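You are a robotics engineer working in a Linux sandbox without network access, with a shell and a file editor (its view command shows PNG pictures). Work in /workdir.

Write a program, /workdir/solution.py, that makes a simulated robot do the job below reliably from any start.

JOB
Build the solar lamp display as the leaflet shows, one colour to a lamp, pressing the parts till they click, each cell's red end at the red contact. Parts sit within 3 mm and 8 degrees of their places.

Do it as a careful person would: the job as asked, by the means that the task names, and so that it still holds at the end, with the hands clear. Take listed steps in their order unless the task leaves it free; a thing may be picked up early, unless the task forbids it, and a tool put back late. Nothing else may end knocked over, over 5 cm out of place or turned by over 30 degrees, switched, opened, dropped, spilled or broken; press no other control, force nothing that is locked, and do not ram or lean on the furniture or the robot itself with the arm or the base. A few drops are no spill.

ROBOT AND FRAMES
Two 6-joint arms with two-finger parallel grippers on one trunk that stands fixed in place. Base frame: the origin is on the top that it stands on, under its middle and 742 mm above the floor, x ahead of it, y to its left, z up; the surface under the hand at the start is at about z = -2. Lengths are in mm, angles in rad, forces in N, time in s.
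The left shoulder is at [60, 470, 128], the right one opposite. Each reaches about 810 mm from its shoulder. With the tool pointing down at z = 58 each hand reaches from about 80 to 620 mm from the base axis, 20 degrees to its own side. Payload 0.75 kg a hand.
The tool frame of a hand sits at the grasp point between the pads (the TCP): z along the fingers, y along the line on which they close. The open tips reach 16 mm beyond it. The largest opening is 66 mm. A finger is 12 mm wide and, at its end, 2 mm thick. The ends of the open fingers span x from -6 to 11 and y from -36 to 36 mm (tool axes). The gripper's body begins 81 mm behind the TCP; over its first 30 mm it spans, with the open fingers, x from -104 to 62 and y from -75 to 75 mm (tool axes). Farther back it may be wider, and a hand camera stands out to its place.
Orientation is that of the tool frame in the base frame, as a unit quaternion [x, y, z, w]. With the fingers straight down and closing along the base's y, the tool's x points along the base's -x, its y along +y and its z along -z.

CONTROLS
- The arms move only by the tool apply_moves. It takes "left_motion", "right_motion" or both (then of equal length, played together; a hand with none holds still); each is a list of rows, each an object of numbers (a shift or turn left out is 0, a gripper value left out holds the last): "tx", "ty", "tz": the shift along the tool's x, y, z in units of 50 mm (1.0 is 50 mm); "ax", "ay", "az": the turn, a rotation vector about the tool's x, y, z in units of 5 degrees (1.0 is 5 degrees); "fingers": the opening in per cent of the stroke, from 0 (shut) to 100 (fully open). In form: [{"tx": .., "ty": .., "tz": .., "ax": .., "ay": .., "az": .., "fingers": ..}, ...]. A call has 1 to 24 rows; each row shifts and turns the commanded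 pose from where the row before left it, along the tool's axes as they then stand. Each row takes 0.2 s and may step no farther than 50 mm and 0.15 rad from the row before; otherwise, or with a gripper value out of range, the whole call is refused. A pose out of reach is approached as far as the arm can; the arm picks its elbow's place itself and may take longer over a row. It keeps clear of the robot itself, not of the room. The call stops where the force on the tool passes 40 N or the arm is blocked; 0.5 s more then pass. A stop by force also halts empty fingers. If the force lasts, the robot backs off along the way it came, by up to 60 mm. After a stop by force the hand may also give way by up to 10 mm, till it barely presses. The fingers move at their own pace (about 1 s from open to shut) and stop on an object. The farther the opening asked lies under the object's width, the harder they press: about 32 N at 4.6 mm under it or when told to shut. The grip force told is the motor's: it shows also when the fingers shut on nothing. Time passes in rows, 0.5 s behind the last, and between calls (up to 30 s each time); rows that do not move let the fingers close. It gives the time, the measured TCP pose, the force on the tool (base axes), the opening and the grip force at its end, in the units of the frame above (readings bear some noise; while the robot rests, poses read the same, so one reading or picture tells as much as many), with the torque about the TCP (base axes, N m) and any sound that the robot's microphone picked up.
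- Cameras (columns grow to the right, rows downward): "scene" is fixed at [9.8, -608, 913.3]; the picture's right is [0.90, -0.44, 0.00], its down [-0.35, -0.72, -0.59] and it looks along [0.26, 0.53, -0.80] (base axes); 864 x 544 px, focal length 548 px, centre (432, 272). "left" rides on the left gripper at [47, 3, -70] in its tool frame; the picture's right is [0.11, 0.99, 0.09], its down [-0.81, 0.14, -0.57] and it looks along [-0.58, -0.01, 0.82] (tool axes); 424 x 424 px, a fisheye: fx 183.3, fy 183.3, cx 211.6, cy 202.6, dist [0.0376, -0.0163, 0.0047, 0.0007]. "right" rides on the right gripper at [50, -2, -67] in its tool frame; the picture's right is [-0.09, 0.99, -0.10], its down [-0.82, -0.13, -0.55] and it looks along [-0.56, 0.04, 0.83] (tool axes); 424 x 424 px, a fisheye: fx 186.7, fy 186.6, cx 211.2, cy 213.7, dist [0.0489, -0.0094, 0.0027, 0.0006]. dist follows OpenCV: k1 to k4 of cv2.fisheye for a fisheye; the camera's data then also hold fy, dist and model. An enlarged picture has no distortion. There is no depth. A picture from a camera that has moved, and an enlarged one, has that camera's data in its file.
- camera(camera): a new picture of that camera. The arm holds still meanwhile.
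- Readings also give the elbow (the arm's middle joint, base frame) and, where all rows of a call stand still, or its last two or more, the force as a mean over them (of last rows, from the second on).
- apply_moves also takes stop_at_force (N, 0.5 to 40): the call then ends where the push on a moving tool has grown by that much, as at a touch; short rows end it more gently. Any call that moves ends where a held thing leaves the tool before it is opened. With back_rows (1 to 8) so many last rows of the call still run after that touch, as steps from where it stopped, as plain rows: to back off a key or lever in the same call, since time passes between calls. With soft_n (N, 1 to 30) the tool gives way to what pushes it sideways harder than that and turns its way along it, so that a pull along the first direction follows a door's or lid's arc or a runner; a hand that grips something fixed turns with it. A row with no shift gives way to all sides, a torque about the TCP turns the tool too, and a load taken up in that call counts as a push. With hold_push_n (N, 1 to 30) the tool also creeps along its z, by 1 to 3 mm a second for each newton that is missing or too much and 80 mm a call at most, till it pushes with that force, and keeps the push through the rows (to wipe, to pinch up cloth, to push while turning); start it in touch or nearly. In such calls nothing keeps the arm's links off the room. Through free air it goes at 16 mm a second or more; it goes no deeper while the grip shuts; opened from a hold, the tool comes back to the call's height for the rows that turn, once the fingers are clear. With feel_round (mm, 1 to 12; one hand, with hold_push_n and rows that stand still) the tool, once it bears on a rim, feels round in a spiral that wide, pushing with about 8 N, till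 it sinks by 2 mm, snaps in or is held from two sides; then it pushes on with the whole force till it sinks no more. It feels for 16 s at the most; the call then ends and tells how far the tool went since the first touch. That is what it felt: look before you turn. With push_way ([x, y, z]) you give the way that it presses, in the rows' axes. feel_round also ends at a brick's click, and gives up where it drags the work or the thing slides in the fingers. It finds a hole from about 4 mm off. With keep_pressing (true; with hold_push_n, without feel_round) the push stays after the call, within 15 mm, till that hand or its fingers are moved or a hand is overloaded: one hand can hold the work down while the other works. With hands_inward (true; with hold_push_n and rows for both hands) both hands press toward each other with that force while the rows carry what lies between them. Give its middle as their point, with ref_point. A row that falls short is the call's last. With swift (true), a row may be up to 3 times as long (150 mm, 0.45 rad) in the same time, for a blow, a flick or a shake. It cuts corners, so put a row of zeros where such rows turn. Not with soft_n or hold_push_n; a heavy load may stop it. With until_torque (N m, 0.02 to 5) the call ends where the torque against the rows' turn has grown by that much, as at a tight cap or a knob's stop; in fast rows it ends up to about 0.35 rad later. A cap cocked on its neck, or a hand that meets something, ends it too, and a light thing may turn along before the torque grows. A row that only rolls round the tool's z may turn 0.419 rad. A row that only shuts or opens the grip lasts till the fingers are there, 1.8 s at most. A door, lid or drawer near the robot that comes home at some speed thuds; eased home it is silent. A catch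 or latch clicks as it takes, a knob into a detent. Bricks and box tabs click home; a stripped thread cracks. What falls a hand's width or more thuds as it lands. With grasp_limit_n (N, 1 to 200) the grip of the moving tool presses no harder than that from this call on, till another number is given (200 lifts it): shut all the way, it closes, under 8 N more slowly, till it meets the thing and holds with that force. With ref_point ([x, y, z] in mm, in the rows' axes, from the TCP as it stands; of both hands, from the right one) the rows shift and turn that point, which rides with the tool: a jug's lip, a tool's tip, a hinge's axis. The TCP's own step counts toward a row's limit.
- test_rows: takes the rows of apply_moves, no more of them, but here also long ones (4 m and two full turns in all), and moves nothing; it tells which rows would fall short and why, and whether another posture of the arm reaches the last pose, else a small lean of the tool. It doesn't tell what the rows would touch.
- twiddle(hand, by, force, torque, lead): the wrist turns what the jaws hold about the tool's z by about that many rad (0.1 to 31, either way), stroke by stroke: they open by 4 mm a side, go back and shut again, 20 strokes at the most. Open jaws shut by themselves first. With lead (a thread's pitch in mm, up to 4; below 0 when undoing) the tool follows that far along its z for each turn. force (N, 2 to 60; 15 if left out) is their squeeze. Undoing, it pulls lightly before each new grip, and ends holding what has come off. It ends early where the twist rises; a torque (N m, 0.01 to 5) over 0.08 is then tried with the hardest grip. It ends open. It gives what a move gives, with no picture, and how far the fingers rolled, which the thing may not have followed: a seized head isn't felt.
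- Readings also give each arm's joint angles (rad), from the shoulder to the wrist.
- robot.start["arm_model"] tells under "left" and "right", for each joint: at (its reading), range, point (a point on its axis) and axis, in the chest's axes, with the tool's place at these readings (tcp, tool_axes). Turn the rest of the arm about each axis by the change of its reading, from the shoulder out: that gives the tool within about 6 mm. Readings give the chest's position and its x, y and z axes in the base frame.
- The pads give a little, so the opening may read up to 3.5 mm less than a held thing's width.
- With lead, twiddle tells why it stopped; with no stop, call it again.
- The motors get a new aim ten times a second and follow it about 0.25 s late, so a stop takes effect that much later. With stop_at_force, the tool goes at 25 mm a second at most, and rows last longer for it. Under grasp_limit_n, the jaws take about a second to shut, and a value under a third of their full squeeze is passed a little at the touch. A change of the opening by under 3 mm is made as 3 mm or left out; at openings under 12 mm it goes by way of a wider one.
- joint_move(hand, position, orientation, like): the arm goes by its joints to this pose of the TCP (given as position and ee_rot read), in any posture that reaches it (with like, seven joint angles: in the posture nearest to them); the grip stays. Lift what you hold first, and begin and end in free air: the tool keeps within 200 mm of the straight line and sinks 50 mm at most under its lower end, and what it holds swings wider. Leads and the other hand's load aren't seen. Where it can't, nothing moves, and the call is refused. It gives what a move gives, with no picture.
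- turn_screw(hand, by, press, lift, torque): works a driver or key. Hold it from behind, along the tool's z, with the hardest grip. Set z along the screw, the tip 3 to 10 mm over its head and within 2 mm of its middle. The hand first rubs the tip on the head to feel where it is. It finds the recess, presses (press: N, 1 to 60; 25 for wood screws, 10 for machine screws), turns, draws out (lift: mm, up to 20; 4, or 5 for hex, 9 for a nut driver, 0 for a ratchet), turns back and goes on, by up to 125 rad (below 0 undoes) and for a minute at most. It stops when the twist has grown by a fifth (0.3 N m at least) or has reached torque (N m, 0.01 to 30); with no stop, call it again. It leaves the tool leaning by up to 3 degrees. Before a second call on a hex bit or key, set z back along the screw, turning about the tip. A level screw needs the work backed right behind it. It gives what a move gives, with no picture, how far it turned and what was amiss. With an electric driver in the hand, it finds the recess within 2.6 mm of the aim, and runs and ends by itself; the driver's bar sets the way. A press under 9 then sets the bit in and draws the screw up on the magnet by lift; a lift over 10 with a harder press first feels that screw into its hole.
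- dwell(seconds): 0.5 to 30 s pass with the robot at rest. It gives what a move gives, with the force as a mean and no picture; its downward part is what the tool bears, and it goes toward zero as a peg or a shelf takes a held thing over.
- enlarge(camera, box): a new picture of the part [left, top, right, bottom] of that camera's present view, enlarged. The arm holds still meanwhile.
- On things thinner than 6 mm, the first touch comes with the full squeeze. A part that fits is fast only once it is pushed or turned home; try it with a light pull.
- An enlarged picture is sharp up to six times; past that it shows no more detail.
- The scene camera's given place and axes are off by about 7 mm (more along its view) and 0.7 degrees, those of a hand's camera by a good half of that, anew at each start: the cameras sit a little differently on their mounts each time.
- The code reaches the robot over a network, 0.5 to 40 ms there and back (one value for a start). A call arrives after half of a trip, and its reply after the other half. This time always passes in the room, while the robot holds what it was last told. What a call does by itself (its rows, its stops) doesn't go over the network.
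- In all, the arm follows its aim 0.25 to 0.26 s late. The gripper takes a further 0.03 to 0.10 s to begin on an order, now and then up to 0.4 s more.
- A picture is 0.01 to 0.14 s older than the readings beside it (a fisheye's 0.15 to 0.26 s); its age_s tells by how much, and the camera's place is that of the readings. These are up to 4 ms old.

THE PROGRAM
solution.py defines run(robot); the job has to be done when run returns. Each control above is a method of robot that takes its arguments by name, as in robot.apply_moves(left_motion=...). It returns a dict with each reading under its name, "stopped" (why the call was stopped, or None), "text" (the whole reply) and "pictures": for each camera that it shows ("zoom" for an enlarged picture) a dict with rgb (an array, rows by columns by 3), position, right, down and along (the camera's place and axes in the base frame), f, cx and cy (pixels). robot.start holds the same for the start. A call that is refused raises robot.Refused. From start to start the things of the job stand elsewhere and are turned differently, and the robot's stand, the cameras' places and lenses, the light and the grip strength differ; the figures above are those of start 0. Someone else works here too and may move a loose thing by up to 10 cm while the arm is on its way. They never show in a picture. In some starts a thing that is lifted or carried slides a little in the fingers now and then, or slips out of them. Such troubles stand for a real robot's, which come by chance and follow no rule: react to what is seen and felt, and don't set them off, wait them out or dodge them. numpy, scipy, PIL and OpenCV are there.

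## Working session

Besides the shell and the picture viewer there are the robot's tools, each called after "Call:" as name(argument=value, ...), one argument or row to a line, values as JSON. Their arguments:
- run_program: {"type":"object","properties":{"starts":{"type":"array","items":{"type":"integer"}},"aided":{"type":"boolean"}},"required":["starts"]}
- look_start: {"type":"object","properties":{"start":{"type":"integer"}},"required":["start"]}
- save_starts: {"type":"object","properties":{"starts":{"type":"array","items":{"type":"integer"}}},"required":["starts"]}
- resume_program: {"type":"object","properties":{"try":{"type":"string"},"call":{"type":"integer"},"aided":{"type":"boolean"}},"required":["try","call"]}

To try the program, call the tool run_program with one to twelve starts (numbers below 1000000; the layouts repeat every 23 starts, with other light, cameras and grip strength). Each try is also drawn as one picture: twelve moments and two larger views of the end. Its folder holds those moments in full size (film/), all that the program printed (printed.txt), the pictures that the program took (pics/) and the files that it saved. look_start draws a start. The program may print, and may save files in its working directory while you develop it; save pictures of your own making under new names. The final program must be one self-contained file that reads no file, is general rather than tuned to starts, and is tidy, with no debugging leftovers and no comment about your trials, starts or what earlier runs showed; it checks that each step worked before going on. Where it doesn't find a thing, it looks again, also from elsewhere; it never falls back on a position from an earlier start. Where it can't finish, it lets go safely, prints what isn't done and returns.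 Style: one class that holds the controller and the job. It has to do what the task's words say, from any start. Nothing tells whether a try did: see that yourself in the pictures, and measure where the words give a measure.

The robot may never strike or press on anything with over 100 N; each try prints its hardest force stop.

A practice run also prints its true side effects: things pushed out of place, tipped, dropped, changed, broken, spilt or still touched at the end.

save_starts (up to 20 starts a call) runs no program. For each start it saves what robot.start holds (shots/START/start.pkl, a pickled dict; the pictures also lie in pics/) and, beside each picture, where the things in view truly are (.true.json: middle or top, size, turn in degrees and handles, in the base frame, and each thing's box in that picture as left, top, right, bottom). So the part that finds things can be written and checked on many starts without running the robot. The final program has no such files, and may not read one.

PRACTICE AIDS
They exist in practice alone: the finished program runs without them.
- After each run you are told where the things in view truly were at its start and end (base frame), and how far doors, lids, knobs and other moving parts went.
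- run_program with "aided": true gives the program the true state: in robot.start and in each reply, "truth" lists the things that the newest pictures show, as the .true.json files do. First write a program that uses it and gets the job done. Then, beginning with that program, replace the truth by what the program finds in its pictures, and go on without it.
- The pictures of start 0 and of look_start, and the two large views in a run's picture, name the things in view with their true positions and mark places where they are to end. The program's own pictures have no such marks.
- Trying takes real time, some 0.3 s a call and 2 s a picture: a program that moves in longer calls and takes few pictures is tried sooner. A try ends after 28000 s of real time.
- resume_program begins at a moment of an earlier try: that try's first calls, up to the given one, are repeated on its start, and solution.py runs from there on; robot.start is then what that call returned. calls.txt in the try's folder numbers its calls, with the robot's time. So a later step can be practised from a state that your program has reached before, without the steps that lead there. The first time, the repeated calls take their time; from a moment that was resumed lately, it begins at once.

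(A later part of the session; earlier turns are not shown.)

View /workdir/v/a.png

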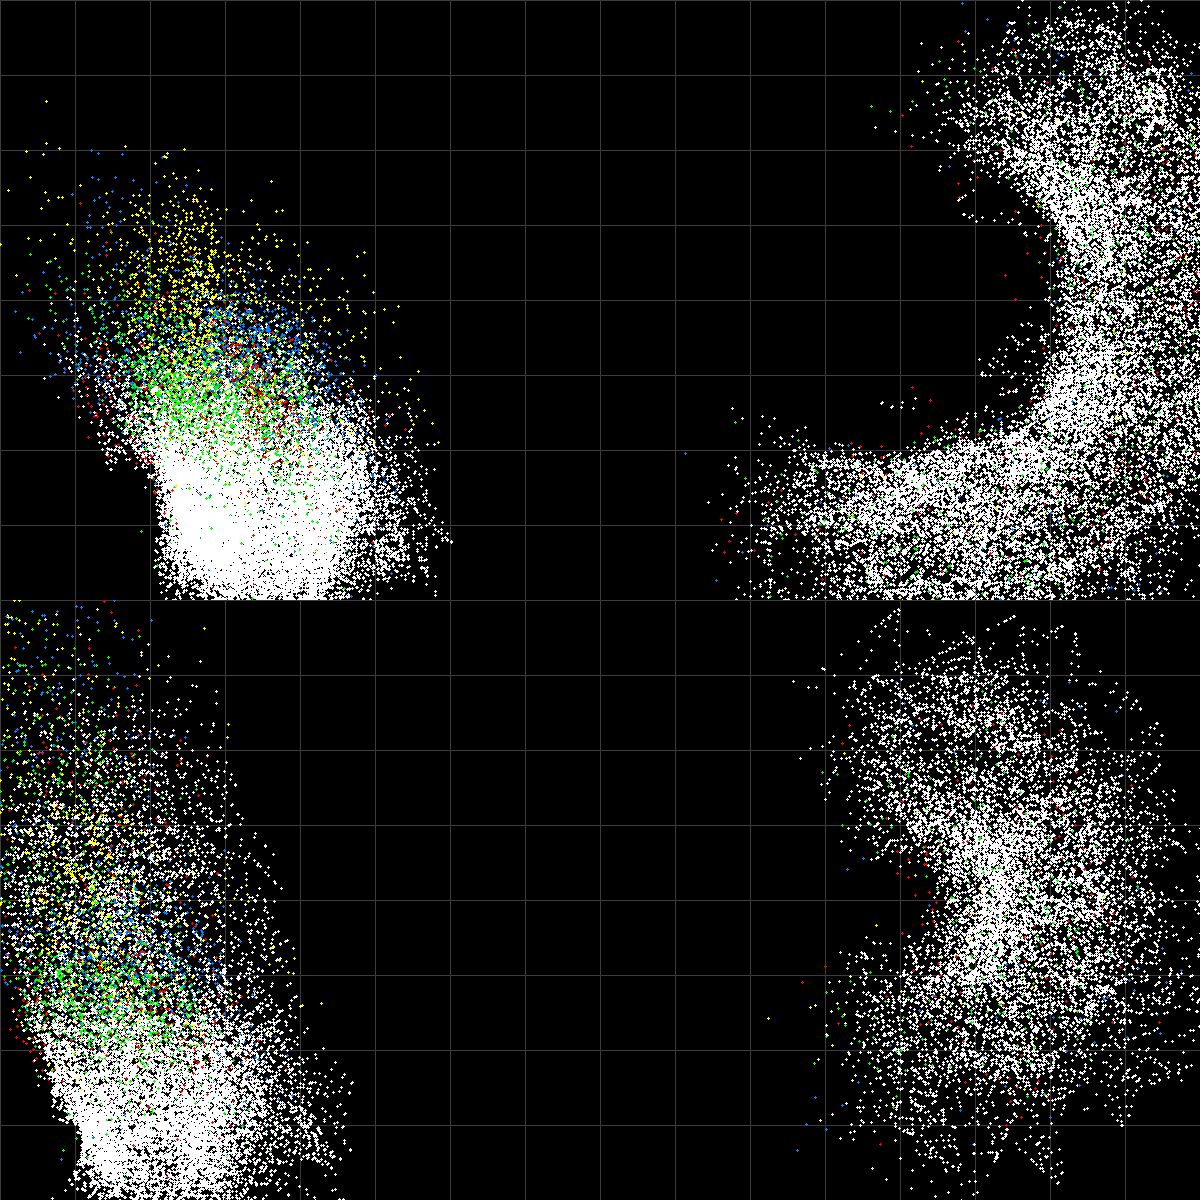

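```bash
cd /workdir && ls && wc -l src/*.py
```

```text
__pycache__
a1.py
a2.py
a3.py
a4.py
a5.py
a6.py
c1.py
cal.pkl
dev.py
e1.py
e2.py
e3.py
e4.py
e5.py
ed.py
f1.py
fake.py
geo.py
i1.py
i2.py
ko.py
lg.sh
lib0.py
mk.sh
mont.py
pics
rect.py
res.py
runs
shots
show.py
sm.py
solution.py
src
st.py
start0
tail.py
tune.py
v
vw.py
x1.py
x2.py
x3.py
x4.py
x5.py
x6.py
   80 src/10_geometry.py
  144 src/20_shapes.py
  130 src/30_catalogue.py
  171 src/35_arm.py
  213 src/40_vision.py
   68 src/45_colours.py
   32 src/47_parts.py
  188 src/60_motion.py
   69 src/62_looking.py
  123 src/64_survey.py
  116 src/66_search.py
  443 src/70_handling.py
 1777 total
```

```bash
cd /workdir && cat src/35_arm.py src/60_motion.py
```

```text
# ---------------------------------------------------------------- the arm and its hand

SHOULDER = np.array([60, 470, 128.0])
UPPER_ARM, FOREARM, HAND = np.array([59.55, 0, 300]), 300, 199.75
JOINTS = ((0 * Z, Z), (0 * Z, Y), (UPPER_ARM, Y), (FOREARM * Z, Z), (0 * Z, Y), (HAND * Z, Z))
LOWEST, HIGHEST = np.array([[-2.6, -1.5, 0.4, -2.95, 0.3, -2.97], [2.6, 1.15, 3.0, 2.95, 2.12, 2.97]])
STIFFNESS = np.array([250, 275, 220, 45, 90, 20]) * 1e3
FRICTION = np.array([6, 4.6, 4.4, 2.8, 2.5, 5.5]) * 1e-3
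WIDEST = 66
LIFT = 50
DETOUR = 5
SPIN_STEPS = np.array([turn(step * 15 * DEG * Z) for step in range(24)])
TIP = np.array([3.7, 0, 16.2])
# Cross sections of a finger: height along the tool, span in x, span in y beyond half the gap.
FINGER = ((16.2, (-1.4, 8.8), (0, 0.9)), (-32.6, (-19.1, 18.4), (4.9, 22.9)),
          (-45.6, (-23.8, 29), (6.25, 28)), (-60, (-29, 36), (4, 28)))


def robot_solids():
    """The fixed parts of the robot that stand on the table."""
    base = union(block((-210, 105), (-107, 107), (-8, 2), None), turned([(70, 0), (70, 90), (45, 200)], None))
    return union(turned([(60, 0), (60, 45), (40, 110)], None),
                 moved(turned([(25, 0), (25, 400)], None), turn(-16 * DEG * Y)),
                 *(moved(base, shift(SHOULDER * (1, side, 0))) for side in (1, -1))).solids


def link_frames(shoulder, postures):
    """The poses of the six links; the last is the tool's."""
    frame, frames = shift(shoulder), []
    for (offset, axis), angles in zip(JOINTS, np.moveaxis(postures, -1, 0)):
        cross = np.zeros((4, 4))
        cross[:3, :3] = np.cross(np.eye(3), axis)
        frame = frame @ (shift(offset) + np.multiply.outer(np.sin(angles), cross)
                         + np.multiply.outer(1 - np.cos(angles), cross @ cross))
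        frames.append(frame)
    return frames


def postures_for(shoulder, poses):
    """The joint angles that put the tool at the poses; a pose out of reach gives a straight arm."""
    x, y, z = np.moveaxis(poses[..., :3, 3] - HAND * poses[..., :3, 2] - shoulder, -1, 0)
    span, upper, crank = np.sqrt(x * x + y * y + z * z), length(UPPER_ARM), heading(UPPER_ARM[[2, 0]])

    def corner(a, b, opposite):
        return np.arccos(np.clip((a * a + b * b - opposite * opposite) / (2 * a * b), -1, 1))

    postures = np.zeros(span.shape + (6,))
    postures[..., 0] = np.arctan2(y, x)
    postures[..., 1] = np.arccos(z / span) - corner(upper, span, FOREARM) - crank
    postures[..., 2] = np.pi - corner(upper, FOREARM, span) + crank
    wrist = link_frames(shoulder, postures)[2][..., :3, :3].swapaxes(-1, -2) @ poses[..., :3, :3]
    postures[..., 3] = np.arctan2(wrist[..., 1, 2], wrist[..., 0, 2])
    postures[..., 4] = np.arccos(wrist[..., 2, 2].clip(-1, 1))
    postures[..., 5] = np.arctan2(wrist[..., 2, 1], -wrist[..., 2, 0])
    return postures


def strain(postures):
    """A cost that grows near the joints' limits and is infinite beyond them."""
    slack = np.minimum(postures - LOWEST, HIGHEST - postures) / (0.3, 0.3, 0.6, 0.5, 0.4, 0.2)
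    return np.where(slack.min(-1) < 0, np.inf, (np.maximum(1 - slack, 0) ** 2).sum(-1))


def bending(frames, place, force):
    """How far a force at this place turns the soft joints."""
    torques = [(np.cross(place - frame[..., :3, 3], force) * (frame[..., :3, :3] @ axis)).sum(-1)
               for frame, (_, axis) in zip(frames, JOINTS)]
    return np.stack(torques, -1) / STIFFNESS


def lead(postures, ways):
    """How far the command has to lie ahead of joints that turn these ways, for weight and friction."""
    frames = link_frames(0 * Z, postures)
    elbow, wrist, hand = frames[2][..., :3, 3], frames[3][..., :3, 3], (frames[5] @ (-10, 0, -95, 1))[..., :3]
    sag = (bending(frames, elbow, -10 * Z) * (np.arange(6) < 2) + bending(frames, wrist, -3.3 * Z)
           + bending(frames, hand, -4.7 * Z))
    return (FRICTION + 0.4 * np.abs(sag)) * ways - sag


def finger_sections(gap, heights):
    """The four corners of both fingers at each height, in the tool frame."""
    known = np.array([[(x, y + gap / 2, z) for x in xs for y in ys] for z, xs, ys in FINGER[::-1]])
    corners = np.apply_along_axis(lambda values: np.interp(heights, known[:, 0, 2], values), 0, known)
    return np.array([corners, corners * (1, -1, 1)])


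def finger_outline(gap):
    """The edges of the fingers that their own camera sees against the background."""
    return union(*(line(start, end, X) for tip, middle, base in finger_sections(gap, [s[0] for s in FINGER[:3]])
                   for start, end in ((tip[0], tip[2]), (tip[3], middle[3]), (tip[0], base[0]))))


def hand_balls(gap):
    """Balls that cover the hand: centre in the tool frame, radius and the clearance wished for."""
    corners = finger_sections(gap, [16, 9, 0, -12, -28, -45, -60]).reshape(-1, 3)
    fingers = np.c_[corners, np.zeros(len(corners)), np.interp(corners[:, 2], (-45, 16), (18, 4))]
    rail = [(0, y, -93, 27, 18) for y in (-56, -28, 0, 28, 56)]
    camera = [(53, 0, -79, 16, 16), (40, 0, -105, 20, 16)]
    bracket = [(x, 0, -123, 27, 18) for x in (-40, -66, -92)]
    wrist = [(0, 0, z, 36, 20) for z in (-125, -160, -200)]
    return np.vstack([fingers, rail, camera, bracket, wrist])


def hull_of(corners, pose=np.eye(4), rounded=False):
    """An obstacle: the box, or the cylinder along z, that holds the corners of a thing at this pose."""
    low, high = np.min(corners, 0), np.max(corners, 0)
    return Record(frame=inverse(pose @ shift((low + high) / 2)), half=(high - low) / 2, rounded=rounded)


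def arm_hulls(shoulder, posture, gap):
    """A forearm and its hand as obstacles."""
    frames, sections = link_frames(shoulder, posture), finger_sections(gap, [16.2, 6, -8, -30, -60])
    return [hull_of([(-35, -35, 0), (35, 35, FOREARM)], frames[2], True),
            *(hull_of(sections[:, i:i + 2].reshape(-1, 3), frames[5]) for i in range(4)),
            *(hull_of([ball[:3] - ball[3], ball[:3] + ball[3]], frames[5], True) for ball in hand_balls(gap) if ball[3])]


def distance_to(hull, points):
    local = np.abs(carry(hull.frame, points))
    if hull.rounded:
        local[..., 0], local[..., 1] = np.hypot(local[..., 0], local[..., 1]), 0
    beyond = local - hull.half
    return length(np.maximum(beyond, 0)) + np.minimum(beyond.max(-1), 0)


def room_for(shoulder, postures, balls, hulls):
    """For each posture the least clearance of arm and hand, as a share of that wished for."""
    frames = link_frames(shoulder, postures)
    elbow, wrist = frames[2][:, None, :3, 3], frames[3][:, None, :3, 3]
    hand = balls[:, :3] @ frames[5][:, :3, :3].swapaxes(1, 2) + frames[5][:, None, :3, 3]
    centres = np.hstack([hand, elbow + np.linspace(0.2, 0.85, 4)[:, None] * (wrist - elbow)])
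    radii, wishes = np.vstack([balls[:, 3:], [(35, 30)] * 4]).T
    room = np.full(centres.shape[:2], 5.0)
    outer = np.flatnonzero(radii < 30)
    for start, end in ((shoulder, elbow), (elbow, elbow + 0.75 * (wrist - elbow))):
        offsets, link = centres[:, outer] - start, end - start
        share = (offsets * link).sum(-1) / length(link) ** 2
        apart = length(share.clip(0, 1)[..., None] * link - offsets) - 28 - radii[outer]
        room[:, outer] = np.minimum(room[:, outer], apart / 10)
    middles = centres.mean(0)
    reach = length(centres - middles).max(0) + radii + 3 * wishes
    for hull in hulls:
        near = distance_to(hull, middles) < reach
        room[:, near] = np.minimum(room[:, near], (distance_to(hull, centres[:, near]) - radii[near]) / wishes[near])
    return room.min(1)


def paced(shoulder, corners, stride, keep=False):
    """Postures on from the first corner, with the hand moving a stride at most between them."""
    fine = np.linspace(corners[:-1], corners[1:], 9)
    poses = link_frames(shoulder, fine)[5]
    change = np.diff(poses, axis=0)
    turning = np.maximum(length(length(change[..., :3, :3])) / np.sqrt(2), np.abs(fine[1] - fine[0]).max(-1))
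    efforts = 8 * np.maximum(length(change[..., :3, 3]), 320 * turning).max(0) / stride + 1e-6
    marks = np.r_[0, np.cumsum(np.ceil(efforts) if keep else efforts)]
    stops = np.linspace(0, marks[-1], int(np.ceil(marks[-1])) + 1)[1:]
    return np.array([np.interp(stops, marks, joint) for joint in corners.T]).T


def raised(posture, rise, span):
    """The posture with the wrist higher up, and drawn in to within a span of the shoulder."""
    if not rise:
        return posture
    wrist = link_frames(0 * Z, posture)[3][:3, 3]
    height = min(wrist[2] + rise, span - 100)
    out = np.clip(length(wrist[:2]), 230, np.sqrt(span ** 2 - height ** 2))
    shoulder, elbow = postures_for(0 * Z, shift([out, 0, height + HAND]))[1:3]
    pitch = posture[4] + (posture[1] + posture[2] - shoulder - elbow) * np.cos(posture[3])
    return np.array([posture[0], shoulder, elbow, posture[3], np.clip(pitch, 0.5, 1.6), posture[5]])


# ---------------------------------------------------------------- the controller and the job

class LampBuilder:
    def __init__(self, robot):
        self.robot = robot
        self.reading = robot.start
        self.arms = [self.new_arm('left', 1), self.new_arm('right', -1)]
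        self.scale = 1.0
        self.table = -5.0
        self.stand = self.rack = self.leaflet = None
        self.parts = []
        self.order = None
        self.surveyed = self.still = self.snap = False

    def new_arm(self, name, side):
        arm = Record(name=name, side=side, shoulder=SHOULDER * (1, side, 1), offsets=np.zeros(6),
                     greys=[3.9, 3.9], load=None, grip=None, plan=None, station=None, parked=False)
        arm.aim = self.posture(arm) + lead(self.posture(arm), 0)
        arm.camera = view_of(self.reading['pictures'][name])
        arm.mount = inverse(self.tool(arm)) @ arm.camera.pose
        return arm

    # ------------------------------------------------------------ readings

    def ask(self, control, **arguments):
        reply = getattr(self.robot, control)(**arguments)
        self.still = control != 'apply_moves'
        self.snap |= any(sound in str(reply.get('heard')) for sound in ('snap', 'click'))
        self.reading = {**self.reading, **reply}
        return reply

    def read_posture(self, arm):
        pose = shift(self.reading[arm.name + '_position'])
        pose[:3, :3] = Rotation.from_quat(self.reading[arm.name + '_ee_rot']).as_matrix()
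        return postures_for(arm.shoulder, pose)

    def posture(self, arm):
        return self.read_posture(arm) + arm.offsets

    def tool(self, arm):
        return link_frames(arm.shoulder, self.posture(arm))[5]

    def gap(self, arm):
        return self.reading[arm.name + '_finger_gap']

    # ------------------------------------------------------------ obstacles

    def obstacles(self, arm, ignored=()):
        hulls = [hull_of([(-900, -1500, -100), (1500, 1500, self.table)]),
                 hull_of([(740, -1500, 0), (1500, 1500, 1500)]),
                 hull_of([(-60, -60, 0), (60, 60, 110)], rounded=True),
                 hull_of([(-35, -35, 0), (35, 35, 900)], turn(-16 * DEG * Y), True)]
        for each in self.arms:
            foot = shift(each.shoulder * (1, 1, 0))
            hulls += [hull_of([(-210, -110, -20), (105, 110, 2)], foot), hull_of([(-200, -70, 0), (0, 70, 80)], foot),
                      hull_of([(-72, -72, 0), (72, 72, 85)], foot, True),
                      hull_of([(-55, -55, 0), (55, 55, 160 if each is arm else 500)], foot, True)]
            if each is not arm and each.station is not None:
                hulls += arm_hulls(each.shoulder, each.station, self.gap(each))
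        if not self.surveyed:
            hulls.append(hull_of([(-100, -800, 0), (900, 800, 125)]))
        if self.leaflet is None:
            hulls.append(hull_of([(540, -330, 0), (900, 330, 270)]))
        else:
            hulls.append(hull_of(self.leaflet.size * np.array([(-219, 0, -200), (219, 312, 3)]),
                                 self.leaflet.pose @ SHEET))
        for thing in filter(None, (self.stand, self.rack)):
            hulls += [hull_of(solid.corners, thing.pose) for solid in thing.shape.solids]
        for part in self.parts:
            if part.pose is not None and not any(part is other for other in ignored):
                hulls.append(hull_of(corners_of(part.shape), part.pose, part.kind != 'sign'))
        return hulls

    def scenery(self, ignored=()):
        """The solids of all things whose place is known."""
        things = [thing for thing in (self.stand, self.rack, self.leaflet, *self.parts)
                  if thing and thing.pose is not None and not any(thing is other for other in ignored)]
        return [solid for thing in things for solid in moved_solids(thing.shape, thing.pose)]

    def rate(self, arm, poses, balls, ignored=()):
        """The postures for these tool poses, and a cost that is infinite where the arm can't go."""
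        postures = postures_for(arm.shoulder, poses)
        costs = strain(postures)
        possible = np.isfinite(costs)
        if possible.any():
            room = room_for(arm.shoulder, postures[possible], balls, self.obstacles(arm, ignored))
            costs[possible] += np.where(room > 0.2, 4 * np.maximum(1 - room, 0) ** 2, np.inf)
        return postures, costs

    # ------------------------------------------------------------ moving

    def drive(self, arm, aims, **options):
        """Takes the command through these joint angles. Tells whether it got to the end."""
        aims = paced(arm.shoulder, np.vstack([arm.aim, aims]), 45, keep=True)
        for first in range(0, len(aims), 24):
            batch = aims[first:first + 24]
            poses = link_frames(arm.shoulder, np.vstack([arm.aim, batch]))[5]
            steps = [inverse(before) @ after for before, after in zip(poses, poses[1:])]
            rows = [dict(zip(('tx', 'ty', 'tz', 'ax', 'ay', 'az'),
                             np.r_[step[:3, 3] / 50, turn_of(step) / (5 * DEG)].tolist())) for step in steps]
            reply = self.ask('apply_moves', **{arm.name + '_motion': rows}, **options)
            if reply['stopped']:
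                LOG('STOPPED', arm.name, reply['stopped'])  #D
                arm.aim = self.read_posture(arm)
                return False
            arm.aim = batch[-1]
        KEEP('drive', name=arm.name, aim=arm.aim, q=self.read_posture(arm), n=len(aims), r={k: v for k, v in reply.items() if k.startswith(arm.name)})  #D
        return True

    def glide(self, arm, postures, bend=0, **options):
        """Takes the arm on from the first posture, with the lead that its soft joints need."""
        ways = np.clip((postures - postures[np.maximum(np.arange(len(postures)) - 4, 0)]) / 0.003, -1, 1)
        return self.drive(arm, (postures - arm.offsets + lead(postures, ways))[1:] + bend, **options)

    def slide(self, arm, pose, stride=12, **options):
        """Takes the tool straight to the pose. Tells whether it got there."""
        start = self.tool(arm)
        way, twist = pose[:3, 3] - start[:3, 3], turn_of(inverse(start) @ pose)
        shares = np.linspace(0, 1, int(max(length(way), 200 * length(twist)) / stride) + 3)
        poses = np.array([shift(share * way) @ start @ turn(share * twist) for share in shares])
        return self.glide(arm, postures_for(arm.shoulder, poses), **options)

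    def rebase(self, arm, goal, share):
        """At rest in free air, puts a share of what the arm misses of its goal down to the command."""
        arm.aim = arm.aim + share * (self.posture(arm) - goal)

    def settle(self, arm, pose, point, tolerance):
        """Brings the tool down to the pose, always by the same short way, till this point of it is true."""
        if length(carry(self.tool(arm), point) - carry(pose, point)) > 10:
            self.slide(arm, shift(4 * Z) @ pose)
        goal, above = postures_for(arm.shoulder, np.array([pose, shift(4 * Z) @ pose]))
        back = np.copysign(np.maximum(np.abs(above - goal), 0.006), above - goal)
        for share in (1, 0.8) + 6 * (0.6,):
            if not self.glide(arm, np.array([self.posture(arm)] + [goal + back * k for k in (1, 1, 0.6, 0.2, 0)])):
                raise RuntimeError('the %s hand met something' % arm.name)
            self.rebase(arm, goal, share)
            KEEP('settle', k=share, miss=carry(self.tool(arm), point) - carry(pose, point))  #D
            if length((carry(self.tool(arm), point) - carry(pose, point)) * (1, 1, 0.5)) < tolerance:
                break

    def route(self, arm, goal):
        """The postures of a short way to the goal with ample room, lifting the hand where needed."""
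        start, hulls, balls = self.posture(arm), self.obstacles(arm), self.balls(arm)
        best, least = None, np.inf
        rises = sorted(itertools.product((0, 60, 150, 280, 450), repeat=2), key=sum)
        for (first, last), span in itertools.product(rises, (555, 450)):
            corners = [start, raised(start, first, span), raised(goal, last, span), goal]
            path = paced(arm.shoulder, np.array(corners), 14)
            room = room_for(arm.shoulder, path, balls, hulls)
            ramp = 0.3 * np.arange(len(path))
            wanted = np.minimum(2.5, np.minimum(room[0] + ramp, room[-1] + ramp[::-1]))
            cost = len(path) + 100 * np.max(wanted - room) + 1000 * (room.min() < min(0.2, room[0] - 0.1))
            if cost < least:
                best, least = corners, cost
            if cost < len(path) + 2:
                break
        if least > 1000:
            raise RuntimeError('no free way for the %s arm' % arm.name)
        path = paced(arm.shoulder, np.array(best), 38)
        padded = np.vstack([start, start, start, path, goal, goal])
        return (padded[:-2] + padded[1:-1] + padded[2:]) / 3

    def balls(self, arm, wish=15):
        """The hand and its load as they travel, when all of it needs the same room."""
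        balls = hand_balls(self.gap(arm))
        if arm.load:
            points = carry(inverse(arm.grip), corners_of(arm.load.shape))
            points = points[::1 if len(points) < 20 else 3]
            balls = np.vstack([balls, np.c_[points, np.zeros((len(points), 2))]])
        balls[:, 4] = wish
        return balls

    def travel(self, arm, goal):
        for other in self.arms:
            if other is not arm and not other.load:
                self.park(other)
        arm.parked = False
        if not self.glide(arm, self.route(arm, goal)):
            raise RuntimeError('the %s arm was stopped on its way' % arm.name)
        self.rebase(arm, goal, 0.5)

    def park(self, arm):
        if not arm.parked:
            arm.parked = self.glide(arm, self.route(arm, np.array([arm.side * 0.75, -0.3, 1.65, 0, 1.75, 0])))

    def grip(self, arm, gap):
        self.ask('apply_moves', **{arm.name + '_motion': [{'fingers': float(min(100 * gap / WIDEST, 100))}]})
```

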